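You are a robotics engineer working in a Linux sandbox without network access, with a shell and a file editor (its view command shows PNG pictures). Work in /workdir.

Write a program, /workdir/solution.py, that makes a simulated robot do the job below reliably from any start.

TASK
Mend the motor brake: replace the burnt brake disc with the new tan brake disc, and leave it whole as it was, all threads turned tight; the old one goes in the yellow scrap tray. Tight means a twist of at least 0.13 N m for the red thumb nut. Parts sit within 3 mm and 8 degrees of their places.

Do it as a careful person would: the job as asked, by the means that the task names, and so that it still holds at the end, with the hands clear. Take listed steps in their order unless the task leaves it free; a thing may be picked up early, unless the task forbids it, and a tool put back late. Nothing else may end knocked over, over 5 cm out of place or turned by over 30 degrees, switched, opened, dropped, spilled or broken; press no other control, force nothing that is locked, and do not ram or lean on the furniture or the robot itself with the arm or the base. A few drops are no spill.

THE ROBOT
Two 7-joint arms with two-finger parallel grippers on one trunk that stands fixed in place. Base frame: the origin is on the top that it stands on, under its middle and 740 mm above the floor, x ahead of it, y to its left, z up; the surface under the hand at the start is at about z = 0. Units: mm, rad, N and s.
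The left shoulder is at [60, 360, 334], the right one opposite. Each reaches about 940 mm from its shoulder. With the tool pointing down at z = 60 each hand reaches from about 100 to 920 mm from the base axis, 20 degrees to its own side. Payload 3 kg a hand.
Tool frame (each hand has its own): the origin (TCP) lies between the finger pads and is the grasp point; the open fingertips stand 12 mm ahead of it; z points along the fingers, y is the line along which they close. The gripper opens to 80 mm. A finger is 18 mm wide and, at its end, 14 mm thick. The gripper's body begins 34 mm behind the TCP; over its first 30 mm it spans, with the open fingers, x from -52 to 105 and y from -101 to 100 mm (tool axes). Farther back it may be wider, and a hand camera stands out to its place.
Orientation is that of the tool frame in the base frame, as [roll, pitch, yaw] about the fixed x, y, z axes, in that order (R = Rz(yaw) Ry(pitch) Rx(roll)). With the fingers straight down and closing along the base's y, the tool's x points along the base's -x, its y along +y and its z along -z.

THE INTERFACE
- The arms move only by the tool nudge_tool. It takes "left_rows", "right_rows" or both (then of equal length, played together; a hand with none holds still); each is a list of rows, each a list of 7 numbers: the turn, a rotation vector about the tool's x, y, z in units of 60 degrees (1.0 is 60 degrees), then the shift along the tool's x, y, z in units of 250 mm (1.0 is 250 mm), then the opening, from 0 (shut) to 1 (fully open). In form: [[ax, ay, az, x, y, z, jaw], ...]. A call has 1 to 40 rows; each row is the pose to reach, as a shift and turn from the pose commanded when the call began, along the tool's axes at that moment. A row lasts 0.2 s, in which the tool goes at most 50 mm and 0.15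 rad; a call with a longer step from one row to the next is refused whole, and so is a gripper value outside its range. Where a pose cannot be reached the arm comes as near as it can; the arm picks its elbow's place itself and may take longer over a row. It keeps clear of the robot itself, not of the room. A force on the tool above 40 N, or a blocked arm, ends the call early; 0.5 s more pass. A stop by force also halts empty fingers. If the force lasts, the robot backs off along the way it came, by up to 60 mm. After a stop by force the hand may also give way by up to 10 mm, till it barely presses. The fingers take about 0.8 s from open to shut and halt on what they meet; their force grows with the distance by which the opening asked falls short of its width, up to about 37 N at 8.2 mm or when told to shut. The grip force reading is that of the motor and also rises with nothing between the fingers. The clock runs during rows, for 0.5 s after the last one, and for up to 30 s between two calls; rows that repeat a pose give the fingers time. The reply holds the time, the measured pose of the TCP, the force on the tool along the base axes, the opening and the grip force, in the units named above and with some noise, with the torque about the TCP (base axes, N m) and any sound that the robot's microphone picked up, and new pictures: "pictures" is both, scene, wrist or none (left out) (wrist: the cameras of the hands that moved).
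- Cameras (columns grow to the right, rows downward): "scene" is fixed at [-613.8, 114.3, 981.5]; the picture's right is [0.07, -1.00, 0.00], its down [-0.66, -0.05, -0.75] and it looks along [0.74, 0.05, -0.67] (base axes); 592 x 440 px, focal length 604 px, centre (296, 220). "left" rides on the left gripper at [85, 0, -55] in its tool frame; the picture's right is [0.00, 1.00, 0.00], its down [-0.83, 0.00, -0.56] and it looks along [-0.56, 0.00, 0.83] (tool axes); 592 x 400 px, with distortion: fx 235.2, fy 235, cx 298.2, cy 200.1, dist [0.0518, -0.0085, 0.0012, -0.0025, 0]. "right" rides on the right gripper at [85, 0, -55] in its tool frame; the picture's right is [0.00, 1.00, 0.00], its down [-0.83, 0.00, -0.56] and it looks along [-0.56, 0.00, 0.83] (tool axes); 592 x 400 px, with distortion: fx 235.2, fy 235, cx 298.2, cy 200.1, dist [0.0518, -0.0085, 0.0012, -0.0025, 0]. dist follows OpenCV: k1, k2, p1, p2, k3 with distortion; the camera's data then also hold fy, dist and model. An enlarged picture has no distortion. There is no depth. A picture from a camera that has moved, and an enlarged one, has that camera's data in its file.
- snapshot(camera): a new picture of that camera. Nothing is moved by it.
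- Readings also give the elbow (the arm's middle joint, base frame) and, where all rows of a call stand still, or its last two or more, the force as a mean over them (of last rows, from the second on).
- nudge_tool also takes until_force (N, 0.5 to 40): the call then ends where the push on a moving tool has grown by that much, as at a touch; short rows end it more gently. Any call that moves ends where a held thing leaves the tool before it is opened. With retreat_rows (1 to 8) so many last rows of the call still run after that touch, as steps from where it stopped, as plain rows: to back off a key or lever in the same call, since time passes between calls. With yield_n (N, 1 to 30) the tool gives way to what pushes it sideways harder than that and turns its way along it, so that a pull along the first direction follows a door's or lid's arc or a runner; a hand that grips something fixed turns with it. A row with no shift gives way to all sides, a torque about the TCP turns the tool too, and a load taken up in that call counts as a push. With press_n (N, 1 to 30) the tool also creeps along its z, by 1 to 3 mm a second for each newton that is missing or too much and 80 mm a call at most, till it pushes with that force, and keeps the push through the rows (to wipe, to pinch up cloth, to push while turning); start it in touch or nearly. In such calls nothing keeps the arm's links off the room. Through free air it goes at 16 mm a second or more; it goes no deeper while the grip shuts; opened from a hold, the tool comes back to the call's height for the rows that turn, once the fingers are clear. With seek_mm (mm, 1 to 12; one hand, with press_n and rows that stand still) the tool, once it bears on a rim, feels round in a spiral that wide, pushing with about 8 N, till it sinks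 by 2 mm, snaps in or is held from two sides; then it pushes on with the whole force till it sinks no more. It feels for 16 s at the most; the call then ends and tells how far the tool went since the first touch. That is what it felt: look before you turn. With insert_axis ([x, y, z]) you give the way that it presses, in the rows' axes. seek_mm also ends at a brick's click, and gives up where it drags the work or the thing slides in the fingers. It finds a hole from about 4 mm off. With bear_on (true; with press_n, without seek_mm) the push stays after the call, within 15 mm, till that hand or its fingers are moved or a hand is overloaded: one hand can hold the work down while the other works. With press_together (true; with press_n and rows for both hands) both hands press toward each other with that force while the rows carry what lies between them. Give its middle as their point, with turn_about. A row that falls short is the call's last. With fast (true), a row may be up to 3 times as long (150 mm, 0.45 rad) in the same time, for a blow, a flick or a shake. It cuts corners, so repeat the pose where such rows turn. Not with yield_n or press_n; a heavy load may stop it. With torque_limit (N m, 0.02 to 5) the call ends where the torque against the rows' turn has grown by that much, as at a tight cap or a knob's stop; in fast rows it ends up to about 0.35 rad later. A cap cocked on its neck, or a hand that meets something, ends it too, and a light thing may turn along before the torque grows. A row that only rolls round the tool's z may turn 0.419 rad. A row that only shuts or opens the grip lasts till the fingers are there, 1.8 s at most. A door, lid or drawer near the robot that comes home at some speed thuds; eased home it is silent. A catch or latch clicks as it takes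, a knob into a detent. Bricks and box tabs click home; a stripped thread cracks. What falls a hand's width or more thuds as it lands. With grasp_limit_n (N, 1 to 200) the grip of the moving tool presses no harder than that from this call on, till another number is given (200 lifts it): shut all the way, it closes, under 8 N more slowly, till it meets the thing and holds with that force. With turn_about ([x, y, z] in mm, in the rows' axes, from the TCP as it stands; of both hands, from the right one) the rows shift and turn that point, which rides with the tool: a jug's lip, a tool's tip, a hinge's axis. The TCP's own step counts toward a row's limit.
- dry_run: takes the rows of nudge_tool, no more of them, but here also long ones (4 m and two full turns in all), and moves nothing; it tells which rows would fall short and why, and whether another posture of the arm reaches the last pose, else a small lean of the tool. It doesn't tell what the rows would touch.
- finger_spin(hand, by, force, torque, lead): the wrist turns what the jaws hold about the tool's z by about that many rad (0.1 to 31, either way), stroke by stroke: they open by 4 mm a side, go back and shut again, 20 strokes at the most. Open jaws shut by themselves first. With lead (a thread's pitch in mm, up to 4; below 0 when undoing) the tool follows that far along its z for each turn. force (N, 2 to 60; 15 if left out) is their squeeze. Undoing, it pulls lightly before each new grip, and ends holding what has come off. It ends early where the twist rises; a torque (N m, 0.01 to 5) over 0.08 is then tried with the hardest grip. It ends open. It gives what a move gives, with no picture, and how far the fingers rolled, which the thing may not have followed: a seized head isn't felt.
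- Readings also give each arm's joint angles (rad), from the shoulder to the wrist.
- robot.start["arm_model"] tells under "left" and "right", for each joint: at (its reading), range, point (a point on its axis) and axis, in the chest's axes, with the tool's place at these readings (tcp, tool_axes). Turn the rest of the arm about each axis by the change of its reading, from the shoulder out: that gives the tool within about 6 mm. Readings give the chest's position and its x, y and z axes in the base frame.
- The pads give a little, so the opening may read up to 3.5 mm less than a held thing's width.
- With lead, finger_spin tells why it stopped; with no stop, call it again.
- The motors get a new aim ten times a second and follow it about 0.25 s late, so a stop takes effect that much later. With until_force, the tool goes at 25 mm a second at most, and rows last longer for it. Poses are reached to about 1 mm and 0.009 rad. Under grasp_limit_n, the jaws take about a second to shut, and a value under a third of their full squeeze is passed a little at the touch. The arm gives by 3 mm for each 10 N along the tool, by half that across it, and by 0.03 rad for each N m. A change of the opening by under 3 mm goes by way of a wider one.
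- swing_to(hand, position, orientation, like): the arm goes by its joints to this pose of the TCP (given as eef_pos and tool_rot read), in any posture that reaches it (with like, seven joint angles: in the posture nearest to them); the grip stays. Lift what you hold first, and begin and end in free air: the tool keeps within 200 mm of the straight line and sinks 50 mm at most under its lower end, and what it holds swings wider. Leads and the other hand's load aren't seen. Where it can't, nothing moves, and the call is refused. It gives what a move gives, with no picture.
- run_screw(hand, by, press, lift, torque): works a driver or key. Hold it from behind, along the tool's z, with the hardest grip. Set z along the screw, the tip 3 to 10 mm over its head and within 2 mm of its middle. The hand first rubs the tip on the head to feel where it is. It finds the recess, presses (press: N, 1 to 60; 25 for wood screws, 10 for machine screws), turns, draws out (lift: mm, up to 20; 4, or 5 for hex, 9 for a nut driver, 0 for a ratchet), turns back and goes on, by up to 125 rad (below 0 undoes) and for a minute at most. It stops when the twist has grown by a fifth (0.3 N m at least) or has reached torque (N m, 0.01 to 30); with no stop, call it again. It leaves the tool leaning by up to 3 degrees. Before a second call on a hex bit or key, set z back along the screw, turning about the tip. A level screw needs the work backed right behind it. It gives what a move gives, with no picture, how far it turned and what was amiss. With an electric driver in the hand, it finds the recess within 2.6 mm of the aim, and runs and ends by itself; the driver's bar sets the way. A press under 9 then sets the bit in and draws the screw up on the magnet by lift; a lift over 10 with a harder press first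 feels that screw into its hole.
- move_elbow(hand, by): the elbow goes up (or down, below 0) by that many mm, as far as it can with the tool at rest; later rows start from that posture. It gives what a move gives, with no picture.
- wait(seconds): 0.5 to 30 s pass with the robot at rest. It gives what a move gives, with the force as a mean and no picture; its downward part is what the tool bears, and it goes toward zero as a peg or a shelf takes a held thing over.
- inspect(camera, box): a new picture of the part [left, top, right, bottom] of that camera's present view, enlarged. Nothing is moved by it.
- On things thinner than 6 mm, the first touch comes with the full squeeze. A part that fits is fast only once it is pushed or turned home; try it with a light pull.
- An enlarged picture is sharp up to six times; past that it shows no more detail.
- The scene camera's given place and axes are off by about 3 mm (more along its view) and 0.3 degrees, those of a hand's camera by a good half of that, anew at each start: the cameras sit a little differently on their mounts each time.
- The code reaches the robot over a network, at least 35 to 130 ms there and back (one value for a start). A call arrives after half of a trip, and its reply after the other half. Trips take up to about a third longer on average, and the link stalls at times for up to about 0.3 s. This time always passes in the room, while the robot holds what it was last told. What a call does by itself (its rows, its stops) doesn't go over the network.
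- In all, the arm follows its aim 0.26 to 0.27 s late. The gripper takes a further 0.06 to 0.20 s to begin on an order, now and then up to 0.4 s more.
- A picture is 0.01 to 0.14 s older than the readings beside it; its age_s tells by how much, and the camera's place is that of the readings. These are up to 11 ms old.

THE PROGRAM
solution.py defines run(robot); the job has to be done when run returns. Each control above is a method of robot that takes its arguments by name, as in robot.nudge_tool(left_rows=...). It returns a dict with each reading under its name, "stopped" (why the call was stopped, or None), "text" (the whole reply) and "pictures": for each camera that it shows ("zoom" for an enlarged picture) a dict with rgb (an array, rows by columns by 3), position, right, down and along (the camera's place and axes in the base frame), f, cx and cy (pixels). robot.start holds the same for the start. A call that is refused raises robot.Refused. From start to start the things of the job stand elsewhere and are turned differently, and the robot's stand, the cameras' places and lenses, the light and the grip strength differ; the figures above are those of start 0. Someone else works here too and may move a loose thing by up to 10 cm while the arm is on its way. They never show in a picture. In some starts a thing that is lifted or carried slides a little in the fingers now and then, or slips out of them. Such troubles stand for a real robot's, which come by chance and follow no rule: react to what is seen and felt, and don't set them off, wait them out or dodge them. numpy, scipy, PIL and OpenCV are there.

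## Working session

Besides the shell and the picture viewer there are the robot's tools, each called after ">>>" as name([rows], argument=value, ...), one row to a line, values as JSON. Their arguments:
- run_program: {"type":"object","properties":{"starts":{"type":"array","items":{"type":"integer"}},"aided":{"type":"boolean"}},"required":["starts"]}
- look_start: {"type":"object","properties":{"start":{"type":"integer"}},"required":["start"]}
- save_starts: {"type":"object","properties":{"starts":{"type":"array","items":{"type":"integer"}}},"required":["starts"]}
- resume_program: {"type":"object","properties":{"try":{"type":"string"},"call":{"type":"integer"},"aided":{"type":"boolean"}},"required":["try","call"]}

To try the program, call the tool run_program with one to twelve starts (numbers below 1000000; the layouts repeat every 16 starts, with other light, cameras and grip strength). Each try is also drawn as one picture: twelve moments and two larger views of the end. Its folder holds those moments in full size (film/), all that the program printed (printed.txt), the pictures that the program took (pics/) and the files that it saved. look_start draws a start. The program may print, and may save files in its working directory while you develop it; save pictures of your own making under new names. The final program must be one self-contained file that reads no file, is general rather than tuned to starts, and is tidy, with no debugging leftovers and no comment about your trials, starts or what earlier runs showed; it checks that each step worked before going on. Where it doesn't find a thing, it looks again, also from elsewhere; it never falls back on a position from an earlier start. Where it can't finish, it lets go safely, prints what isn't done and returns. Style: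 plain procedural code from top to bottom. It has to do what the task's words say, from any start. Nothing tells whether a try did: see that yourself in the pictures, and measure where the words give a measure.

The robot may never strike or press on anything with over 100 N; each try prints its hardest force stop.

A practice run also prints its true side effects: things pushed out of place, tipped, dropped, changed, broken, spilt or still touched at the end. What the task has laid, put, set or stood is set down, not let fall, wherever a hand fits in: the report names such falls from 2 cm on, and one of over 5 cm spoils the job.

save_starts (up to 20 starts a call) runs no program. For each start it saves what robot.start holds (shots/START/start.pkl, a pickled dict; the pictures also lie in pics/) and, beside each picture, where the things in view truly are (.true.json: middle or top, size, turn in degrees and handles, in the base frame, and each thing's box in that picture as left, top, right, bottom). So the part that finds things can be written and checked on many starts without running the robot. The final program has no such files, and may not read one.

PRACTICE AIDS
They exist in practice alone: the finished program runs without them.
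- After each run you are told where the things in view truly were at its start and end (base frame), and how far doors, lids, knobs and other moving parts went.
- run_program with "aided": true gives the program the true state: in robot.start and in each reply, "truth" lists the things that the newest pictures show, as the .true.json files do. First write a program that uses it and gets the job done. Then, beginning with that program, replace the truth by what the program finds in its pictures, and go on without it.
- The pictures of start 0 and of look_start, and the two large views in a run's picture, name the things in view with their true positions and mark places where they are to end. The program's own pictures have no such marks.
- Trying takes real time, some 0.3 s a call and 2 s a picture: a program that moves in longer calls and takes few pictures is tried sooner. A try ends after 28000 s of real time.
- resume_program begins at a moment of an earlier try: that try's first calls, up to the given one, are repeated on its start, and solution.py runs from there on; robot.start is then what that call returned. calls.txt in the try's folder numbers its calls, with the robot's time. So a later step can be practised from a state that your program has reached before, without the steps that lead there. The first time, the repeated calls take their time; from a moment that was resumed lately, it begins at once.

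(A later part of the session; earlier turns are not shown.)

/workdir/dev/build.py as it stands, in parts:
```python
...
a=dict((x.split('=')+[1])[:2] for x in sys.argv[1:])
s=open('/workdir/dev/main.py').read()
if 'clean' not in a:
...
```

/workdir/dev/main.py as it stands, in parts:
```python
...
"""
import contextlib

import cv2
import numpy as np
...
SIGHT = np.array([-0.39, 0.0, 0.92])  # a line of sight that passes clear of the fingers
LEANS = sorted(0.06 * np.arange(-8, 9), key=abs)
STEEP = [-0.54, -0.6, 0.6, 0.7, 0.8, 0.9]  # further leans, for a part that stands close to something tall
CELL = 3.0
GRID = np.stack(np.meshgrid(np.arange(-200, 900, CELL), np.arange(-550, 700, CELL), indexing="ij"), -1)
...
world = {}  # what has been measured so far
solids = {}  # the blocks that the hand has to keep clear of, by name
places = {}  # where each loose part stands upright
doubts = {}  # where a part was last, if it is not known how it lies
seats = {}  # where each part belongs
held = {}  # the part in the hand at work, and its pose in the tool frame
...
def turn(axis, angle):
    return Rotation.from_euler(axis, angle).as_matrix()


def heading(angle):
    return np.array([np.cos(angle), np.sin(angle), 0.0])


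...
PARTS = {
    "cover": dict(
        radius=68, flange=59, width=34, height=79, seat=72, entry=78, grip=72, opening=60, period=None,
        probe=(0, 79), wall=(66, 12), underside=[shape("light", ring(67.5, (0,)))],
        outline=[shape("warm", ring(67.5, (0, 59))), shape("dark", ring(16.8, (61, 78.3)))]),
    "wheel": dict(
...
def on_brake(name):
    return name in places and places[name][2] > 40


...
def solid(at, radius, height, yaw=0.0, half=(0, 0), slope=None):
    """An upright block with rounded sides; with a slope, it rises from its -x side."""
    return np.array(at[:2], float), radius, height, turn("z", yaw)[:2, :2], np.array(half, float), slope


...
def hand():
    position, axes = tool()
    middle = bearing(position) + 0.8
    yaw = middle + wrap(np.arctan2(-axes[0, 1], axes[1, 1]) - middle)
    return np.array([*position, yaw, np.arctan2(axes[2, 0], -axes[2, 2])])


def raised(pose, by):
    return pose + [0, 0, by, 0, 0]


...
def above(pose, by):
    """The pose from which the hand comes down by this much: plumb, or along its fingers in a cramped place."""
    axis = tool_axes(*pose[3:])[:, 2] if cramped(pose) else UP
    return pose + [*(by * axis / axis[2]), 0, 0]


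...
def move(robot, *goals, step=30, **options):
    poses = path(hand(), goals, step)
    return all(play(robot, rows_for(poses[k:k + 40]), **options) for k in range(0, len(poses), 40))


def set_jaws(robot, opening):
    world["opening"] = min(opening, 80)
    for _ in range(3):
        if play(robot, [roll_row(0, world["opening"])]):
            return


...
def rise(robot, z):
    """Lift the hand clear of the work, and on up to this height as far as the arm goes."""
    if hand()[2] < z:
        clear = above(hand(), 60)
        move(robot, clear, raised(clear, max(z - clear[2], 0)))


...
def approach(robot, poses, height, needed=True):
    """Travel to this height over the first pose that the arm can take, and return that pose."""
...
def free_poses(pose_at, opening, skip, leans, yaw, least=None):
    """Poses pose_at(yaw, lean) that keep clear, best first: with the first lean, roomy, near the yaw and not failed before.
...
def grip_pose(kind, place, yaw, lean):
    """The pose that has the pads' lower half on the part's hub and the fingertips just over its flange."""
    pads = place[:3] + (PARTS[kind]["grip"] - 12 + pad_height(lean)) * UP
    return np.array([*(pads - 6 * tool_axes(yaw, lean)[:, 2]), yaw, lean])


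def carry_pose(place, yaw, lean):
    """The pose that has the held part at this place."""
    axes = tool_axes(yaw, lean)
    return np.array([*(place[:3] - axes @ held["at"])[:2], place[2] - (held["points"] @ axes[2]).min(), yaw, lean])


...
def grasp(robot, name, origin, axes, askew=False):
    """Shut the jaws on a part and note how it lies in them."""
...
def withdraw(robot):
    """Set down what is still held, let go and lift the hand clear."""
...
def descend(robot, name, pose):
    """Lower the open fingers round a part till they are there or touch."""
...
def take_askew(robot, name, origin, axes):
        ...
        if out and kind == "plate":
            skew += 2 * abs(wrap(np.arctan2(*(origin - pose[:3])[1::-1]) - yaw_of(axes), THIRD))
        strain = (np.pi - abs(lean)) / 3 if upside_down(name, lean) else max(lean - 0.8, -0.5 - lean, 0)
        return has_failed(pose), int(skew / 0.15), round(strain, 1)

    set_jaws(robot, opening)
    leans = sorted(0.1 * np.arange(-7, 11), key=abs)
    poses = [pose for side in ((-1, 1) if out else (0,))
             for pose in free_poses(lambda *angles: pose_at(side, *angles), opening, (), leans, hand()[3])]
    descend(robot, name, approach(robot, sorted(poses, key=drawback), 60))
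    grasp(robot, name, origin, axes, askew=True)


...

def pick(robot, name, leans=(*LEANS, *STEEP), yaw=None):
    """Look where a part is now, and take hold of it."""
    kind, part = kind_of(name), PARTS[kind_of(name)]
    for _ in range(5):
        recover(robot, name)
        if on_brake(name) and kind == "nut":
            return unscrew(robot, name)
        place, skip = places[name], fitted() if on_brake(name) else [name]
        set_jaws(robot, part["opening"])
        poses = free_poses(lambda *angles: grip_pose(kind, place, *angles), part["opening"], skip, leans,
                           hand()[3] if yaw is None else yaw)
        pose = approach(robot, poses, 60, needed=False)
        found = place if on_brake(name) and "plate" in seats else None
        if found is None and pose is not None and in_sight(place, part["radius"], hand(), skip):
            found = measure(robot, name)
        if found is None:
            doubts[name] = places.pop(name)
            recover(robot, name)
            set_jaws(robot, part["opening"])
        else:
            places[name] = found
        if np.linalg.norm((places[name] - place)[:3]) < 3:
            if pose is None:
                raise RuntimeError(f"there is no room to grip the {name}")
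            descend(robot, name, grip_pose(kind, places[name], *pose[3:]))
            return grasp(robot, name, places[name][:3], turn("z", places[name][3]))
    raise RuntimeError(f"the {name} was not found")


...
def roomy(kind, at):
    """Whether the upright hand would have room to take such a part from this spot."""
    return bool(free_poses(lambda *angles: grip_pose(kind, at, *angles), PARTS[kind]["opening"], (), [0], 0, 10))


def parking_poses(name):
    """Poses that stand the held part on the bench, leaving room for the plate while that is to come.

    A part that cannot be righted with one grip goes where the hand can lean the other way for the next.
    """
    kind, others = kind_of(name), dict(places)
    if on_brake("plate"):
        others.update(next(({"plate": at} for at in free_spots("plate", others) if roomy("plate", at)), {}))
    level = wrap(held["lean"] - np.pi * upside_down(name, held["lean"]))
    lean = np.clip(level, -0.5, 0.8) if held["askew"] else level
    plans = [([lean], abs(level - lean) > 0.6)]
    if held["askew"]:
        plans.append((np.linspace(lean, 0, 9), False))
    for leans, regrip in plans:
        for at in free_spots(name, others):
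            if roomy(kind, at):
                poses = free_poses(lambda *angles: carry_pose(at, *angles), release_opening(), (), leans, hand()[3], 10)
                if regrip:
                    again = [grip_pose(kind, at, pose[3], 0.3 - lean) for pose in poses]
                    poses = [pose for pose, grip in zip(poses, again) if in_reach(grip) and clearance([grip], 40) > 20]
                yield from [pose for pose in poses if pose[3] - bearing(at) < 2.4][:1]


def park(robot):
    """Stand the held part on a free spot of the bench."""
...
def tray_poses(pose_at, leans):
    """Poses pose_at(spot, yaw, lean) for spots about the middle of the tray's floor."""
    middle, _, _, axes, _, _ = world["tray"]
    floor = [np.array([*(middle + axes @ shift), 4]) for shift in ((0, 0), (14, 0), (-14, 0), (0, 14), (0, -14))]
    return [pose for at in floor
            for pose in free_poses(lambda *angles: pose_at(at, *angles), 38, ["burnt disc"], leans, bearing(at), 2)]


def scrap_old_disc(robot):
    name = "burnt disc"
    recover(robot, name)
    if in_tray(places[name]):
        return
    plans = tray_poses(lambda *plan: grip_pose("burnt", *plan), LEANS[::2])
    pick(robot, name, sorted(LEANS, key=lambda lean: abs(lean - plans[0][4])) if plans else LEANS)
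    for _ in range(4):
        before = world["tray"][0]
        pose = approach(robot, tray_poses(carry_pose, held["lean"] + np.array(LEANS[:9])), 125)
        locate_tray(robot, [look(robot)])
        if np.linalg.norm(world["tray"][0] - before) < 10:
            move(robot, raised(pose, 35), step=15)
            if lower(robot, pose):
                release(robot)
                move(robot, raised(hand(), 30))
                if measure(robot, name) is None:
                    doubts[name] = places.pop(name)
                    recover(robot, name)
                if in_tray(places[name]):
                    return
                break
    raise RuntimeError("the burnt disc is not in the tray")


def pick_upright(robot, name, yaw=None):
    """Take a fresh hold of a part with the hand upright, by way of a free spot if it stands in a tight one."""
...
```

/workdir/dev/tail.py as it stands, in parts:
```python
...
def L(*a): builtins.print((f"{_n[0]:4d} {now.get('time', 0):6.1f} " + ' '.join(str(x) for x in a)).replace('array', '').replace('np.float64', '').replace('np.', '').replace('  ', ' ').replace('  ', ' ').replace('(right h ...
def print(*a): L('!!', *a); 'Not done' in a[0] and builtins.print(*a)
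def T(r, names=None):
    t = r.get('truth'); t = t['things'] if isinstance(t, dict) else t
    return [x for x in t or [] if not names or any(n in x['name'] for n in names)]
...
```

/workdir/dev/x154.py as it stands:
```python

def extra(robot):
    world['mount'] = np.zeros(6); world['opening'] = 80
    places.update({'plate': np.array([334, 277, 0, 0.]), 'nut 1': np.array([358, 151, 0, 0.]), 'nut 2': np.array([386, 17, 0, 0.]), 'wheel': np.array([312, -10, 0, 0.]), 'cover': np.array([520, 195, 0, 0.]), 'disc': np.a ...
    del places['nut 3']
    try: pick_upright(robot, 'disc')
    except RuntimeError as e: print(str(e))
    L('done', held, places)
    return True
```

```bash
cd /workdir; d=$(ls -d runs/049*); cut -c1-260 $d/log.txt | tail -60
```

```text
 263 556.9 dry row 8 (row 8: the arm would meet the robot's body; short by 23.0 mm and 0.0 rad; no clear p
 264 556.9 dry row 19 (row 19: the arm would meet the robot's body; short by 24.0 mm and 0.0 rad; no clear
 265 556.9 dry row 8 (row 8: the arm would meet the robot's body; short by 29.0 mm and 0.0 rad; no clear p
 266 556.9 dry row 19 (row 19: the arm would meet the robot's body; short by 31.0 mm and 0.0 rad; no clear
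 267 556.9 dry row 7 (row 7: the arm would meet the robot's body; short by 28.0 mm and 0.0 rad; no clear p
 268 556.9 dry row 18 (row 18: the arm would meet the robot's body; short by 30.0 mm and 0.0 rad; no clear
 269 556.9 dry row 8 (row 8: the arm would meet the robot's body; short by 24.0 mm and 0.0 rad; no clear p
 270 556.9 dry row 19 (row 19: the arm would meet the robot's body; short by 25.0 mm and 0.0 rad; no clear
 271 556.9 dry row 10 (row 10: the arm would meet the robot's body; short by 24.0 mm and 0.0 rad; no clear
 272 556.9 dry row 19 (row 19: the arm would meet the robot's body; short by 26.0 mm and 0.0 rad; no clear
 273 556.9 dry row 11 (row 11: the arm would meet the robot's body; short by 27.0 mm and 0.0 rad; no clear
 274 556.9 dry row 20 (row 20: the arm would meet the robot's body; short by 29.0 mm and 0.0 rad; no clear
 275 556.9 dry row 9 (row 9: the arm would meet the robot's body; short by 32.0 mm and 0.0 rad; no clear p
 276 556.9 dry row 20 (row 20: the arm would meet the robot's body; short by 34.0 mm and 0.0 rad; no clear
 277 556.9 dry row 7 (row 7: the arm would meet the robot's body; short by 29.0 mm and 0.0 rad; no clear p
 278 556.9 dry row 18 (row 18: the arm would meet the robot's body; short by 32.0 mm and 0.0 rad; no clear
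 279 556.9 dry row 7 (row 7: the arm would meet the robot's body; short by 37.0 mm and 0.0 rad; no clear p
 280 556.9 dry row 17, 18 (row 17: the arm would meet the robot's body; short by 7.0 mm and 0.0 rad; no cl
 281 556.9 dry row 7 (row 7: the arm would meet the robot's body; short by 37.0 mm and 0.0 rad; no clear p
 282 556.9 dry row 17, 18 (row 17: the arm would meet the robot's body; short by 6.0 mm and 0.0 rad; no cl
 283 556.9 dry row 6, 7 (row 6: the arm would meet the robot's body; short by 4.0 mm and 0.0 rad; no clear
 284 556.9 dry row 17, 18 (row 17: the arm would meet the robot's body; short by 7.0 mm and 0.0 rad; no cl
 285 556.9 dry row 8 (row 8: the arm would meet the robot's body; short by 34.0 mm and 0.0 rad; no clear p
 286 556.9 dry row 19 (row 19: the arm would meet the robot's body; short by 35.0 mm and 0.0 rad; no clear
 287 556.9 dry row 10 (row 10: the arm would meet the robot's body; short by 35.0 mm and 0.0 rad; no clear
 288 556.9 dry row 20 (row 20: the arm would meet the robot's body; short by 35.0 mm and 0.0 rad; no clear
 289 556.9 dry row 12 (row 12: the arm would meet the robot's body; short by 33.0 mm and 0.0 rad; no clear
 290 556.9 dry row 21 (row 21: the arm would meet the robot's body; short by 33.0 mm and 0.0 rad; no clear
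 291 556.9 dry row 9 (row 9: the arm would meet the robot's body; short by 29.0 mm and 0.0 rad; no clear p
 292 556.9 dry row 20 (row 20: the arm would meet the robot's body; short by 29.0 mm and 0.0 rad; no clear
 292 556.9 approach (None, 'q', ([ 1.2, 0.2, 0.3, 2.3, -0.1, 0.4, 0.1]), '')
 294 566.2 dry row 13, 14, 15, 16, 17, 18, 19, 20, 21, 22, 23, 24, 25, 26, 27, 28, 29, 30, 31, 32 (row 13:
 295 566.2 dry row 17, 18, 19, 20, 21 (row 17: the arm would meet the robot's body; short by 47.0 mm and 0
 296 566.2 dry row 12, 13, 14, 15, 16, 17, 18, 19, 20, 21, 22, 23, 24, 25, 26, 27, 28, 29, 30, 31 (row 12:
 297 566.2 dry row 17, 18, 19, 20, 21 (row 17: the arm would meet the robot's body; short by 36.0 mm and 0
 298 566.2 dry row 12, 13, 14, 15, 16, 17, 18, 19, 20, 21, 22, 23, 24, 25, 26, 27, 28, 29, 30, 31 (row 12:
 299 566.2 dry row 29, 30, 31, 32, 33 (row 29: the arm would meet the robot's body; short by 32.0 mm and 0
 300 566.2 dry row 12, 13, 14, 15, 16, 17, 18, 19, 20, 21, 22, 23, 24, 25, 26, 27, 28, 29, 30, 31 (row 12:
 301 566.2 dry row 28, 29, 30, 31, 32 (row 28: the arm would meet the robot's body; short by 5.0 mm and 0.
 302 566.2 dry row 12, 13, 14, 15, 16, 17, 18, 19, 20, 21, 22, 23, 24, 25, 26, 27, 28, 29, 30, 31, 32 (row
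 303 566.2 dry row 30, 31, 32, 33 (row 30: the arm would meet the robot's body; short by 26.0 mm and 0.0 r
 304 566.2 dry row 13, 14, 15, 16, 17, 18, 19, 20, 21, 22, 23, 24, 25, 26, 27, 28, 29, 30, 31, 32, 33, 34 
 305 566.2 dry row 31, 32, 33, 34 (row 31: the arm would meet the robot's body; short by 8.0 mm and 0.0 ra
 306 566.2 dry row 12, 13, 14, 15, 16, 17, 18, 19, 20, 21, 22, 23, 24, 25, 26, 27, 28, 29, 30, 31 (row 12:
 307 566.2 dry row 16, 17, 18, 19, 20, 21 (row 16: the arm would meet the other arm; short by 49.0 mm and 
 308 566.2 dry row 13, 14, 15, 16, 17, 18, 19, 20, 21, 22, 23, 24, 25, 26, 27, 28, 29, 30, 31, 32, 33 (row
 309 566.2 dry row 32, 33, 34 (row 32: the arm would meet the robot's body; short by 22.0 mm and 0.0 rad; 
 310 566.2 dry row 13, 14, 15, 16, 17, 18, 19, 20, 21, 22, 23, 24, 25, 26, 27, 28, 29, 30, 31, 32, 33, 34 
 311 566.2 dry row 33, 34, 35 (row 33: the arm would meet the robot's body; short by 30.0 mm and 0.0 rad; 
 312 566.2 dry row 14, 15, 16, 17, 18, 19, 20, 21, 22, 23, 24, 25, 26, 27, 28, 29, 30, 31, 32, 33, 34, 35 
 313 566.2 dry row 34, 35, 36 (row 34: the arm would meet the robot's body; short by 21.0 mm and 0.0 rad; 
 314 566.2 dry row 12, 13, 14, 15, 16, 17, 18, 19, 20, 21, 22, 23, 24, 25, 26, 27, 28, 29, 30 (row 12: the
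 321 581.4 approach (([165.39, 243.62, 167.36, -0.09, 0.6 ]), 'q', ([1. , 0.5, 0.2, 1.9, 0.6, 1. , 1. ]), '')
 323 581.4 dry row 3, 4, 5, 6, 7, 8, 9, 10, 11, 12, 13, 14, 15, 16, 17, 18, 19, 20, 21, 22, 23, 24, 25, 26
 330 591.7 approach (([ 93.04, 204.26, 183.89, 1.91, -0.2 ]), 'q', ([ 1.1, 0.2, 0.4, 2.3, 0. , 0.5, -0.4]), '')
 333 593.6 approach (([ 75.68, 201.31, 183.89, 1.56, -0.2 ]), 'q', ([ 1.2, 0.2, 0.3, 2.3, -0.1, 0.4, 0.1]), '')
 334 593.6 EXAM disc [ 76. 252. 10.] 25 3 -> (([ 75.7, 253.4, 9.9]), 1) true [([76.0, 252.0, 10.0], 0)] 4s
 334 593.6 square_turn 16.1564
 335 598.5 !! there is no room to grip the disc
 335 598.5 done {} {'cover': ([520., 195., 0., 0.]), 'wheel': ([312., -10., 0., 0.]), 'nut 1': ([358., 151., 0., 0.]), 'nut 2': ([386., 17., 0., 0.]), 'plate': ([334., 277., 0., 0.]), 'burnt disc': ([130.79, -74.95, 4. , 0. ]), 'disc': ([ 75.65, 253.44, 0. , 0
```

```bash
cd /workdir; python3 - <<'EOF'
s=open('dev/main.py').read()
def rep(a,b,n=1):
    global s
    assert s.count(a)==n,(s.count(a),a)
    s=s.replace(a,b)
rep('''def pick(robot, name,''','''def draw_out(robot, name):
    """Slide a disc out of a corner where it cannot be gripped, with the fingertips on the near side of its flange."""
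    part, place = PARTS["disc"], places[name]

    def back(yaw, lean):
        return np.array([*(np.sign(lean) * heading(yaw)), 0, 0])

    def pose_at(*angles):
        return grip_pose("disc", place, *angles) + part["radius"] / 2 * back(*angles)

    set_jaws(robot, part["width"] + 7)
    pose = approach(robot, free_poses(pose_at, world["opening"], [name], STEEP, hand()[3]), 60)
    if move(robot, raised(pose, 2), step=4, until_force=4):
        move(robot, raised(pose, -4), step=0.7, until_force=3)
    move(robot, raised(hand(), -1) + 35 * back(*pose[3:]), step=3, until_force=20)
    move(robot, above(hand(), 60))
    doubts[name] = places.pop(name) + 25 * back(*pose[3:])[:4]


def pick(robot, name,''')
rep('''            if pose is None:
                raise RuntimeError(f"there is no room to grip the {name}")
            descend(robot, name, grip_pose(kind, places[name], *pose[3:]))
            return grasp(robot, name, places[name][:3], turn("z", places[name][3]))
''','''            if pose is not None:
                descend(robot, name, grip_pose(kind, places[name], *pose[3:]))
                return grasp(robot, name, places[name][:3], turn("z", places[name][3]))
            if "disc" not in name or on_brake(name):
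                raise RuntimeError(f"there is no room to grip the {name}")
            draw_out(robot, name)
''')
open('dev/main.py','w').write(s)
EOF
python3 dev/build.py at=033_start42:s11 extra=dev/x154.py v
```

```text
resume 033_start42 at call 241 step 11 time 489.5
129661
```

>>> resume_program(try="047_start154", call=326, aided=true)

```text
start 154: the program ran to its end; ended at 602 s after 98 calls; force stops 0; side effects: none; picture: runs/050_start154/film.png
truly, at the start (base frame, mm): tan brake disc middle [74.0, 201.0, 10.0], turned 17.0 degrees; brake cover middle [223.0, 117.0, 112.0], turned -135.0 degrees; brk scrap top [131.0, -74.0, 4.0], turned -135.0 degrees; leaflet middle [560.0, -37.0, 133.0], turned -138.0 degrees; wing nut middle [285.0, -87.0, 10.0], turned -147.0 degrees
truly, at the end (base frame, mm): tan brake disc middle [76.0, 252.0, 10.0], turned 15.0 degrees; pressure plate middle [334.0, 277.0, 9.0], turned -88.0 degrees; code wheel middle [312.0, -10.0, 9.0], turned -82.0 degrees; brake cover middle [520.0, 195.0, 40.0], turned -136.0 degrees; burnt brake disc middle [133.0, -76.0, 14.0], turned -90.0 degrees; brk scrap top [131.0, -74.0, 4.0], turned -135.0 degrees; yellow scrap tray middle [131.0, -74.0, 15.0], turned -135.0 degrees
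```

```bash
cd /workdir; d=$(ls -d runs/050*); grep -v ' dry ' $d/log.txt | cut -c1-230 | tail -80
```

```text
 242 555.6 > r 1 {} [76.3, 201.8, 184.6] F [0.4, 0.7, 0.1] T -0.01 [] w 37.4
 292 556.9 approach (None, 'q', ([ 1.2, 0.2, 0.3, 2.3, -0.1, 0.4, 0.1]), '')
 293 556.9 > r 1 {} [76.3, 201.8, 184.6] F [-0.5, -0.3, 0.6] T 0.0 [] w 79.5
 316 566.0 > r 5 {} [174.7, 145.4, 173.8] F [0.0, 0.0, 0.3] T 0.0 [] w 79.5
 317 573.3 > r 5 {} [223.0, 118.0, 167.1] F [-0.2, -0.4, -0.3] T 0.01 [] w 79.5
 318 574.9 > r 5 {} [222.9, 117.7, 167.3] F [0.3, -0.5, -0.1] T 0.02 [] w 79.5
 319 576.5 > r 5 {} [223.1, 117.0, 167.6] F [-0.7, 0.6, 0.0] T -0.02 [] w 79.5
 320 578.2 > r 5 {} [188.4, 192.4, 166.3] F [-0.2, -0.3, -0.1] T 0.01 [] w 79.5
 321 579.8 > r 3 {} [165.9, 243.3, 167.5] F [0.1, -0.5, -0.7] T 0.03 [] w 79.5
 321 581.0 approach (([165.39, 243.62, 167.36, -0.09, 0.6 ]), 'q', ([1. , 0.5, 0.2, 1.9, 0.6, 1. , 1. ]), '')
 325 581.0 > r 5 {} [210.8, 141.5, 167.1] F [0.6, 0.2, -0.3] T -0.01 [] w 79.5
 326 583.2 > r 5 {} [223.2, 117.7, 168.0] F [-1.4, 0.2, 0.4] T 0.0 [] w 79.5
 327 584.8 > r 5 {} [222.3, 117.1, 168.2] F [-0.5, 0.2, -1.1] T 0.01 [] w 79.5
 328 586.4 > r 5 {} [223.1, 117.8, 168.1] F [0.2, -0.5, 0.9] T -0.01 [] w 79.5
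 329 588.0 > r 5 {} [178.5, 146.8, 172.2] F [1.1, 0.6, -0.9] T -0.03 [] w 79.5
 330 589.6 > r 5 {} [92.8, 204.9, 184.7] F [0.4, 0.7, -0.4] T -0.01 [] w 79.5
 330 591.2 approach (([ 93.04, 204.26, 183.89, 1.91, -0.2 ]), 'q', ([ 1.1, 0.2, 0.4, 2.3, 0. , 0.5, -0.4]), '')
 333 591.2 > r 5 {} [75.5, 201.2, 183.8] F [-0.1, 0.0, 0.2] T -0.04 [] w 79.5
 333 593.1 approach (([ 75.68, 201.31, 183.89, 1.56, -0.2 ]), 'q', ([ 1.2, 0.2, 0.3, 2.3, -0.1, 0.4, 0.1]), '')
 334 593.1 EXAM disc [ 76. 252. 10.] 25 3 -> (([ 75.8, 253.2, 10.4]), 1) true [([76.0, 252.0, 10.0], 0)] 3s
 334 593.1 square_turn 16.045351
 335 593.1 > r 1 {} [75.6, 201.2, 183.7] F [-0.7, 0.2, 0.4] T -0.01 [] w 38.3
 336 597.8 > r 1 {} [75.6, 201.2, 183.6] F [-0.4, 0.1, 0.6] T 0.01 [] w 32.2
 338 598.8 > r 6 {} stopped in row 5 the arm was blocked (arm near the robot's b [79.7, 202.0, 138.5] F [0.6, 0.1, -0.8] T 0.01 [] w 32.2
 339 600.9 > r 4 {} [75.2, 200.6, 184.8] F [0.3, 0.0, -0.5] T 0.02 [] w 32.2
 339 602.3 !! the hand met something on its way
 339 602.3 done {} {'cover': ([520., 195., 0., 0.]), 'wheel': ([312., -10., 0., 0.]), 'nut 1': ([358., 151., 0., 0.]), 'nut 2': ([386., 17., 0., 0.]), 'plate': ([334., 277., 0., 0.]), 'burnt disc': ([130.79, -74.95, 4. , 0. ]), 'd
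```

```bash
cd /workdir; python3 - <<'EOF'
s=open('dev/main.py').read()
def rep(a,b,n=1):
    global s
    assert s.count(a)==n,(s.count(a),a)
    s=s.replace(a,b)
rep('''    set_jaws(robot, part["width"] + 7)
''','''    set_jaws(robot, part["width"] + 7)
    approach(robot, [np.array([*seats["cover"][:2], 200, hand()[3], 0])], 0, needed=False)
''')
open('dev/main.py','w').write(s)
EOF
python3 dev/build.py at=033_start42:s11 extra=dev/x154.py v
```

```text
resume 033_start42 at call 241 step 11 time 489.5
129752
```

>>> resume_program(try="047_start154", call=326, aided=true)

```text
start 154: the program ran to its end; ended at 760 s after 958 calls; force stops 0; side effects: none; picture: runs/051_start154/film.png
truly, at the start (base frame, mm): tan brake disc middle [74.0, 201.0, 10.0], turned 17.0 degrees; brake cover middle [223.0, 117.0, 112.0], turned -135.0 degrees; brk scrap top [131.0, -74.0, 4.0], turned -135.0 degrees; leaflet middle [560.0, -37.0, 133.0], turned -138.0 degrees; wing nut middle [285.0, -87.0, 10.0], turned -147.0 degrees
truly, at the end (base frame, mm): tan brake disc middle [76.0, 252.0, 10.0], turned 15.0 degrees; pressure plate middle [334.0, 277.0, 9.0], turned -88.0 degrees; red thumb nut middle [358.0, 72.0, 7.0], turned -115.0 degrees; red thumb nut middle [358.0, 151.0, 7.0], turned -50.0 degrees; brake cover middle [520.0, 195.0, 40.0], turned -136.0 degrees; burnt brake disc middle [133.0, -76.0, 14.0], turned -90.0 degrees; brk scrap top [131.0, -74.0, 4.0], turned -135.0 degrees; yellow scrap tray middle [131.0, -74.0, 15.0], turned -135.0 degrees; wing nut middle [285.0, -87.0, 10.0], turned -147.0 degrees
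```

```bash
cd /workdir; d=$(ls -d runs/051*); grep -v ' dry ' $d/log.txt | cut -c1-230 | tail -n +20
```

```text
 334 592.7 EXAM disc [ 76. 252. 10.] 25 3 -> (([ 75.8, 253.2, 10.1]), 1) true [([76.0, 252.0, 10.0], 0)] 3s
 334 592.7 square_turn 15.865666
 335 592.7 > r 1 {} [76.0, 201.0, 184.7] F [0.3, -0.3, 0.0] T 0.0 [] w 38.2
 336 596.9 > r 1 {} [76.0, 201.0, 184.6] F [0.0, -0.7, 0.0] T 0.02 [] w 32.0
 338 597.9 > r 8 {} [222.8, 116.6, 200.1] F [0.5, 0.6, 0.4] T -0.01 [] w 32.0
 338 600.2 approach (([222.79, 117.34, 200. , 1.57, 0. ]), 'q', ([ 1. , 0.1, 0.2, 2.4, -0. , 0.7, -0.3]), '')
 340 600.2 > r 9 {} [83.0, 200.5, 84.7] F [-0.2, -0.1, 1.1] T -0.03 [] w 32.0
 340 603.6 approach (([ 78.17, 236.31, 23.92, 1.72, -0.54]), 'q', ([ 1. , 0.6, 0.6, 2.4, 0.5, -0.3, -0.8]), '')
 341 603.6 > r 18 {'until_force': 4} [77.1, 235.2, 26.0] F [-0.3, -1.0, 0.2] T 0.0 [] w 32.0
 342 607.8 > r 9 {'until_force': 3} stopped in row 9 touch was asked; the commanded pose now lie [77.9, 234.9, 23.2] F [-0.3, -0.5, 1.1] T 0.01 [] w 32.0
 343 610.1 > r 12 {'until_force': 20} [79.2, 204.0, 23.9] F [-5.3, 11.6, 1.1] T 0.94 [] w 32.0
 344 613.9 > r 3 {} [78.8, 202.8, 24.6] F [-7.3, 13.1, 2.7] T 1.07 [] w 32.0
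 345 614.8 > r 1 {} [78.9, 202.7, 24.7] F [-4.9, 10.8, 2.0] T 1.0 [] w 79.9
 346 616.0 > r 14 {} [78.9, 202.7, 24.7] F [-5.1, 10.7, 2.9] T 0.98 [] w 79.9
 423 616.8 approach (None, 'q', ([ 0.9, 0.9, 0.8, 2.3, 0.9, -0.5, -1.4]), '')
 424 616.8 > r 14 {} [78.9, 202.7, 24.7] F [-5.5, 11.1, 2.1] T 0.99 [] w 79.9
 475 640.8 approach (None, 'q', ([ 0.9, 0.9, 0.8, 2.3, 0.9, -0.5, -1.4]), '')
 476 640.8 > r 14 {} [78.9, 202.7, 24.7] F [-5.9, 11.8, 1.5] T 1.0 [] w 79.9
 527 648.8 approach (None, 'q', ([ 0.9, 0.9, 0.8, 2.3, 0.9, -0.5, -1.4]), '')
 529 648.8 > r 1 {} [78.9, 202.7, 24.7] F [-5.2, 10.5, 2.7] T 0.96 [] w 79.9
 530 656.7 > r 14 {} [78.9, 202.7, 24.7] F [-6.0, 11.2, 2.6] T 0.96 [] w 79.9
 717 657.6 approach (None, 'q', ([ 0.9, 0.9, 0.8, 2.3, 0.9, -0.5, -1.4]), '')
 718 657.6 > r 14 {} [78.9, 202.7, 24.7] F [-5.7, 11.8, 1.7] T 0.92 [] w 79.9
 953 686.6 approach (None, 'q', ([ 0.9, 0.9, 0.8, 2.3, 0.9, -0.5, -1.4]), '')
 954 686.6 > r 14 {} [79.0, 202.7, 24.7] F [-6.3, 10.9, 2.7] T 1.0 [] w 79.9
1189 722.6 approach (None, 'q', ([ 0.9, 0.9, 0.8, 2.3, 0.9, -0.5, -1.4]), '')
1190 722.6 > r 14 {} [79.0, 202.7, 24.7] F [-5.4, 9.9, 2.8] T 0.95 [] w 79.9
1199 758.4 !! the hand cannot get there
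1199 758.4 done {} {'cover': ([520., 195., 0., 0.]), 'wheel': ([312., -10., 0., 0.]), 'nut 1': ([358., 151., 0., 0.]), 'nut 2': ([386., 17., 0., 0.]), 'plate': ([334., 277., 0., 0.]), 'burnt disc': ([130.79, -74.95, 4. , 0. ])}
```

View /workdir/runs/051_start154/film.png

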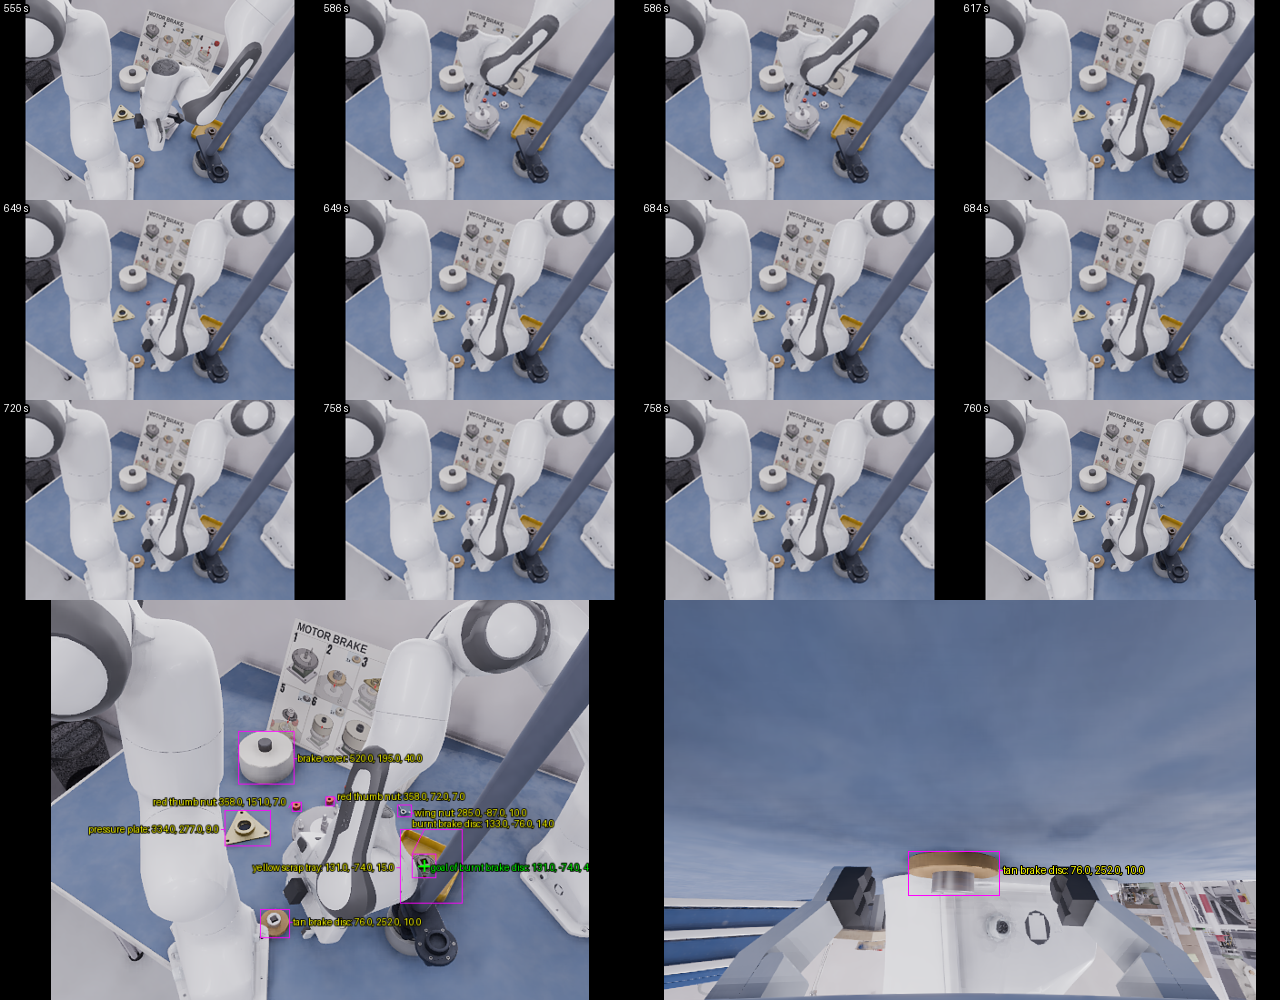

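```bash
cd /workdir; grep ' dry ' runs/051_start154/log.txt | awk '$1>345' | head -3 | cut -c1-200; ls runs/051_start154/film
```

```text
 348 616.8 dry row 1, 2, 9, 10, 11, 12, 13, 14, 15, 16, 17, 18, 19, 20, 21, 22, 23, 24, 25, 26, 27, 28, 29
 349 616.8 dry row 1, 2, 30 (row 1: the arm would meet the robot's body; short by 35.0 mm and 0.017 rad; a
 350 616.8 dry row 1, 2, 9, 10, 11, 12, 13, 14, 15, 16, 17, 18, 19, 20, 21, 22, 23, 24, 25, 26, 27, 28, 29
00_555s.png
01_586s.png
02_586s.png
03_617s.png
04_649s.png
05_649s.png
06_684s.png
07_684s.png
08_720s.png
09_758s.png
10_758s.png
11_760s.png
```

```bash
cd /workdir; cp dev/main_v8.py dev/main.py; python3 - <<'EOF'
s=open('dev/main.py').read()
def rep(a,b,n=1):
    global s
    assert s.count(a)==n,(s.count(a),a)
    s=s.replace(a,b)
rep('''LEANS = sorted(0.06 * np.arange(-8, 9), key=abs)
''','''LEANS = sorted(0.06 * np.arange(-8, 9), key=abs)
STEEP = [-0.54, -0.6, 0.6, 0.7, 0.8, 0.9]  # further leans, for a part that stands close to something tall
''')
rep('''        poses = free_poses(lambda *angles: grip_pose(kind, place, *angles), part["opening"], skip, leans,
                           hand()[3] if yaw is None else yaw)
''','''        facing = hand()[3] if yaw is None else yaw
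        poses = (pose for choice in (leans, STEEP)
                 for pose in free_poses(lambda *angles: grip_pose(kind, place, *angles), part["opening"], skip, choice, facing))
''')
rep('''        poses = (pose for choice in (leans, STEEP)
                 for pose in free_poses(lambda *angles: grip_pose(kind, place, *angles), part["opening"], skip, choice, facing))
''','''        poses = (pose for choice in (leans, STEEP)
                 for pose in free_poses(partial(grip_pose, kind, place), part["opening"], skip, choice, facing))
''')
rep('import contextlib\n','import contextlib\nfrom functools import partial\n')
rep('free_poses(lambda *angles: grip_pose(kind, at, *angles), ','free_poses(partial(grip_pose, kind, at), ')
rep('free_poses(lambda *angles: carry_pose(at, *angles), ','free_poses(partial(carry_pose, at), ')
rep('free_poses(lambda *angles: pose_at(side, *angles), ','free_poses(partial(pose_at, side), ')
rep('free_poses(lambda *angles: pose_at(at, *angles), ','free_poses(partial(pose_at, at), ')
rep('tray_poses(lambda *plan: grip_pose("burnt", *plan), ','tray_poses(partial(grip_pose, "burnt"), ')
rep('''    lean = np.clip(level, -0.5, 0.8)
''','''    lean = np.clip(level, -0.5, 0.8) if held["askew"] else level
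''')
rep('''        clear = above(hand(), 60)
        move(robot, clear, raised(clear, max(z - clear[2], 0)))
''','''        move(robot, above(hand(), 60))
        move(robot, raised(hand(), max(z - hand()[2], 0)))
''')
open('dev/main.py','w').write(s)
EOF
cat > dev/xsteep.py <<'EOF'

def extra(robot):
    world['mount'] = np.zeros(6); world['opening'] = 80
    del places['cover']; solids['brake'] = [solid((223, 117), 72, 152)]
    for lean in (-0.6, 0.9):
        try:
            pick(robot, 'disc', [lean]); park(robot); L('parked', places['disc'], [(x['centre'], x['tilt']) for x in T(robot.snapshot(camera='scene'), ['tan'])])
        except RuntimeError as e: print(str(e)); withdraw(robot)
    pick_upright(robot, 'disc'); park(robot); withdraw(robot)
    L('done', held, places)
    return True
EOF
python3 dev/build.py at=033_start42:s2 extra=dev/xsteep.py
```

```text
resume 033_start42 at call 15 step 2 time 15.7
128006
```

>>> resume_program(try="047_start154", call=16, aided=true)

```text
start 154: the program ran to its end; ended at 123 s after 85 calls; force stops 0; side effects: none; picture: runs/052_start154/film.png
truly, at the start (base frame, mm): tan brake disc middle [74.0, 201.0, 10.0], turned 17.0 degrees; brake cover middle [223.0, 117.0, 112.0], turned -135.0 degrees; brk scrap top [131.0, -74.0, 4.0], turned -135.0 degrees; leaflet middle [560.0, -37.0, 133.0], turned -138.0 degrees; wing nut middle [285.0, -87.0, 10.0], turned -147.0 degrees
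truly, at the end (base frame, mm): tan brake disc middle [366.0, 186.0, 10.0], turned 115.0 degrees; brake cover middle [223.0, 117.0, 112.0], turned -135.0 degrees; brk scrap top [131.0, -74.0, 4.0], turned -135.0 degrees; leaflet middle [560.0, -37.0, 133.0], turned -138.0 degrees; wing nut middle [285.0, -87.0, 10.0], turned -147.0 degrees; yellow scrap tray middle [131.0, -74.0, 15.0], turned -135.0 degrees
```

```bash
cd /workdir; d=$(ls -d runs/052*); grep -c ' dry ' $d/log.txt; grep -v ' dry ' $d/log.txt | cut -c1-230
```

```text
16
 23 25.5 elbow [334.7, -192.0, 385.4] -> [269.8, -171.4, 505.0] tcp [ 0.3 -0.2 0.1]
 23 27.0 approach (([ 70.75, 198.97, 23.99, 0.84, -0.6 ]), 'q', ([ 0.5, 0.9, 1.1, 2.3, -1.9, 1. , 2.1]), '')
 24 27.0 fit_outline [ 76.18 202.97 0. ] [0. 0. 0.] 0.71
 24 27.0 square_turn 17.278177
 28 35.7 swing ('right', [456.0, -88.8, 620.5], ([ 0.5, -0.1, 0.1, 1.5, 0. , 1.8, -0. ]), [87.3, -335.2, 657.3], None)
 37 44.1 elbow [243.4, -168.4, 525.4] -> [241.8, -170.2, 524.5] tcp [-0.2 -0.4 0. ]
 37 45.0 approach (([ 73.92, 200.45, 23.99, 0.84, -0.6 ]), 'q', ([ 0.5, 0.8, 1.1, 2.3, -1.9, 0.9, 2.1]), '')
 38 45.0 fit_outline [ 75.85 202.69 0. ] [ 0. 0. 17.28] 0.73
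 38 45.0 square_turn 17.508776
 40 50.0 grasp ('disc', ([10.46, -0. , 21.67]), (-0.6), 25.1, 43.7, [-0.7, 0.4, 0.2])
 43 51.8 elbow [284.8, -213.9, 521.0] -> [78.6, -215.6, 623.8] tcp [ 0. 0.6 -0.1]
 46 57.7 elbow [316.9, -327.5, 533.0] -> [135.4, -235.7, 629.1] tcp [ 0. -0.4 -0.2]
 48 63.8 approach (([370.04, 186.22, 23.8 , 2.61, -0.6 ]), 'q', ([ 0.7, 0.7, 0.3, 1.8, 0.6, 0.8, -2.1]), ('HELD', 'disc', ([ 2.5, -1.7, -0.3]), 0, 25.1))
 50 65.6 > r 15 {'until_force': 3} stopped in row 7 touch was asked; the commanded pose now lie [369.7, 186.7, 24.5] F [-0.6, 0.2, 0.1] T -0.01 [] w 25.1
 50 67.7 lower (True_, (0.7010663677136826))
 53 69.9 parked [366.77 188.44 0.  2.08] [([369.0, 187.0, 10.0], 0)]
 68 80.9 approach (([366.32, 193.12, 23.51, 1.67, 0.9 ]), 'q', ([ 1. , 1.3, 0.6, 0.7, -0.9, 2.1, -0.3]), '')
 69 80.9 fit_outline [369.3 186.85 0. ] [ 0.  0. 119.28] 0.9
 69 80.9 square_turn 29.03891
 71 86.0 grasp ('disc', ([-14.96, -0. , 18.76]), (0.9), 25.0, 43.9, [0.2, -0.5, -1.6])
 77 91.6 approach (([379.44, 75.07, 23.4 , 0.87, 0.9 ]), 'q', ([ 0.5, 1. , 0.5, 1.3, -0.3, 1.8, 0.3]), ('HELD', 'disc', ([0. , 0. , 0.3]), 0, 25.0))
 79 93.4 > r 15 {'until_force': 3} stopped in row 9 touch was asked; the commanded pose now lie [379.7, 75.7, 23.5] F [0.0, -0.3, 0.4] T 0.0 [] w 25.0
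 79 95.7 lower (True_, (0.1001172191623958))
 82 98.0 parked [376.32 71.67 0. -0.3 ] [([377.0, 72.0, 10.0], 0)]
 86 101.0 elbow [285.0, -223.9, 529.9] -> [244.5, -191.1, 543.3] tcp [-0.1 0.3 0.5]
 87 103.9 approach (([376.32, 71.67, 21. , 0.5 , 0. ]), 'q', ([ 0.7, 0.4, 0.2, 2.3, -0.2, 0.5, 0.6]), '')
 88 103.9 fit_outline [378.2 72.93 0. ] [ 0.  0. -16.92] 0.87
 88 103.9 square_turn -16.539442
 90 109.0 grasp ('disc', ([ 0.61, -0. , 20.5 ]), (-0.0), 25.7, 43.3, [0.4, 0.1, -0.2])
 94 113.6 approach (([367.19, 188.54, 20.5 , 1.23, -0. ]), 'q', ([ 0.8, 0.7, 0.3, 1.9, -0.3, 0.6, 0. ]), ('HELD', 'disc', ([-0.2, -2.3, -0.3]), 0, 25.7))
 96 115.4 > r 15 {'until_force': 3} stopped in row 7 touch was asked; the commanded pose now lie [367.5, 189.1, 20.7] F [0.7, -0.3, -0.1] T 0.01 [] w 25.7
 96 117.4 lower (True_, (0.20013611364656825))
 100 122.8 done {} {'disc': ([367.3 , 188.63, 0. , 0.45])}
```

```bash
cd /workdir; cp dev/main.py dev/main_v9.py; python3 dev/build.py clean; awk 'length>125{print FNR": "length}' solution.py; diff dev/clean_v8.py solution.py
```

```text
69246
7a8
> from functools import partial
25a27
> STEEP = [-0.54, -0.6, 0.6, 0.7, 0.8, 0.9]  # further leans, for a part that stands close to something tall
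699,700c701,702
<         clear = above(hand(), 60)
<         move(robot, clear, raised(clear, max(z - clear[2], 0)))
---
>         move(robot, above(hand(), 60))
>         move(robot, raised(hand(), max(z - hand()[2], 0)))
977c979
<              for pose in free_poses(lambda *angles: pose_at(side, *angles), opening, (), leans, hand()[3])]
---
>              for pose in free_poses(partial(pose_at, side), opening, (), leans, hand()[3])]
1055,1056c1057,1059
<         poses = free_poses(lambda *angles: grip_pose(kind, place, *angles), part["opening"], skip, leans,
<                            hand()[3] if yaw is None else yaw)
---
>         facing = hand()[3] if yaw is None else yaw
>         poses = (pose for choice in (leans, STEEP)
>                  for pose in free_poses(partial(grip_pose, kind, place), part["opening"], skip, choice, facing))
1110c1113
<     return bool(free_poses(lambda *angles: grip_pose(kind, at, *angles), PARTS[kind]["opening"], (), [0], 0, 10))
---
>     return bool(free_poses(partial(grip_pose, kind, at), PARTS[kind]["opening"], (), [0], 0, 10))
1122c1125
<     lean = np.clip(level, -0.5, 0.8)
---
>     lean = np.clip(level, -0.5, 0.8) if held["askew"] else level
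1129c1132
<                 poses = free_poses(lambda *angles: carry_pose(at, *angles), release_opening(), (), leans, hand()[3], 10)
---
>                 poses = free_poses(partial(carry_pose, at), release_opening(), (), leans, hand()[3], 10)
1384c1387
<             for pose in free_poses(lambda *angles: pose_at(at, *angles), 38, ["burnt disc"], leans, bearing(at), 2)]
---
>             for pose in free_poses(partial(pose_at, at), 38, ["burnt disc"], leans, bearing(at), 2)]
1392c1395
<     plans = tray_poses(lambda *plan: grip_pose("burnt", *plan), LEANS[::2])
---
>     plans = tray_poses(partial(grip_pose, "burnt"), LEANS[::2])
```

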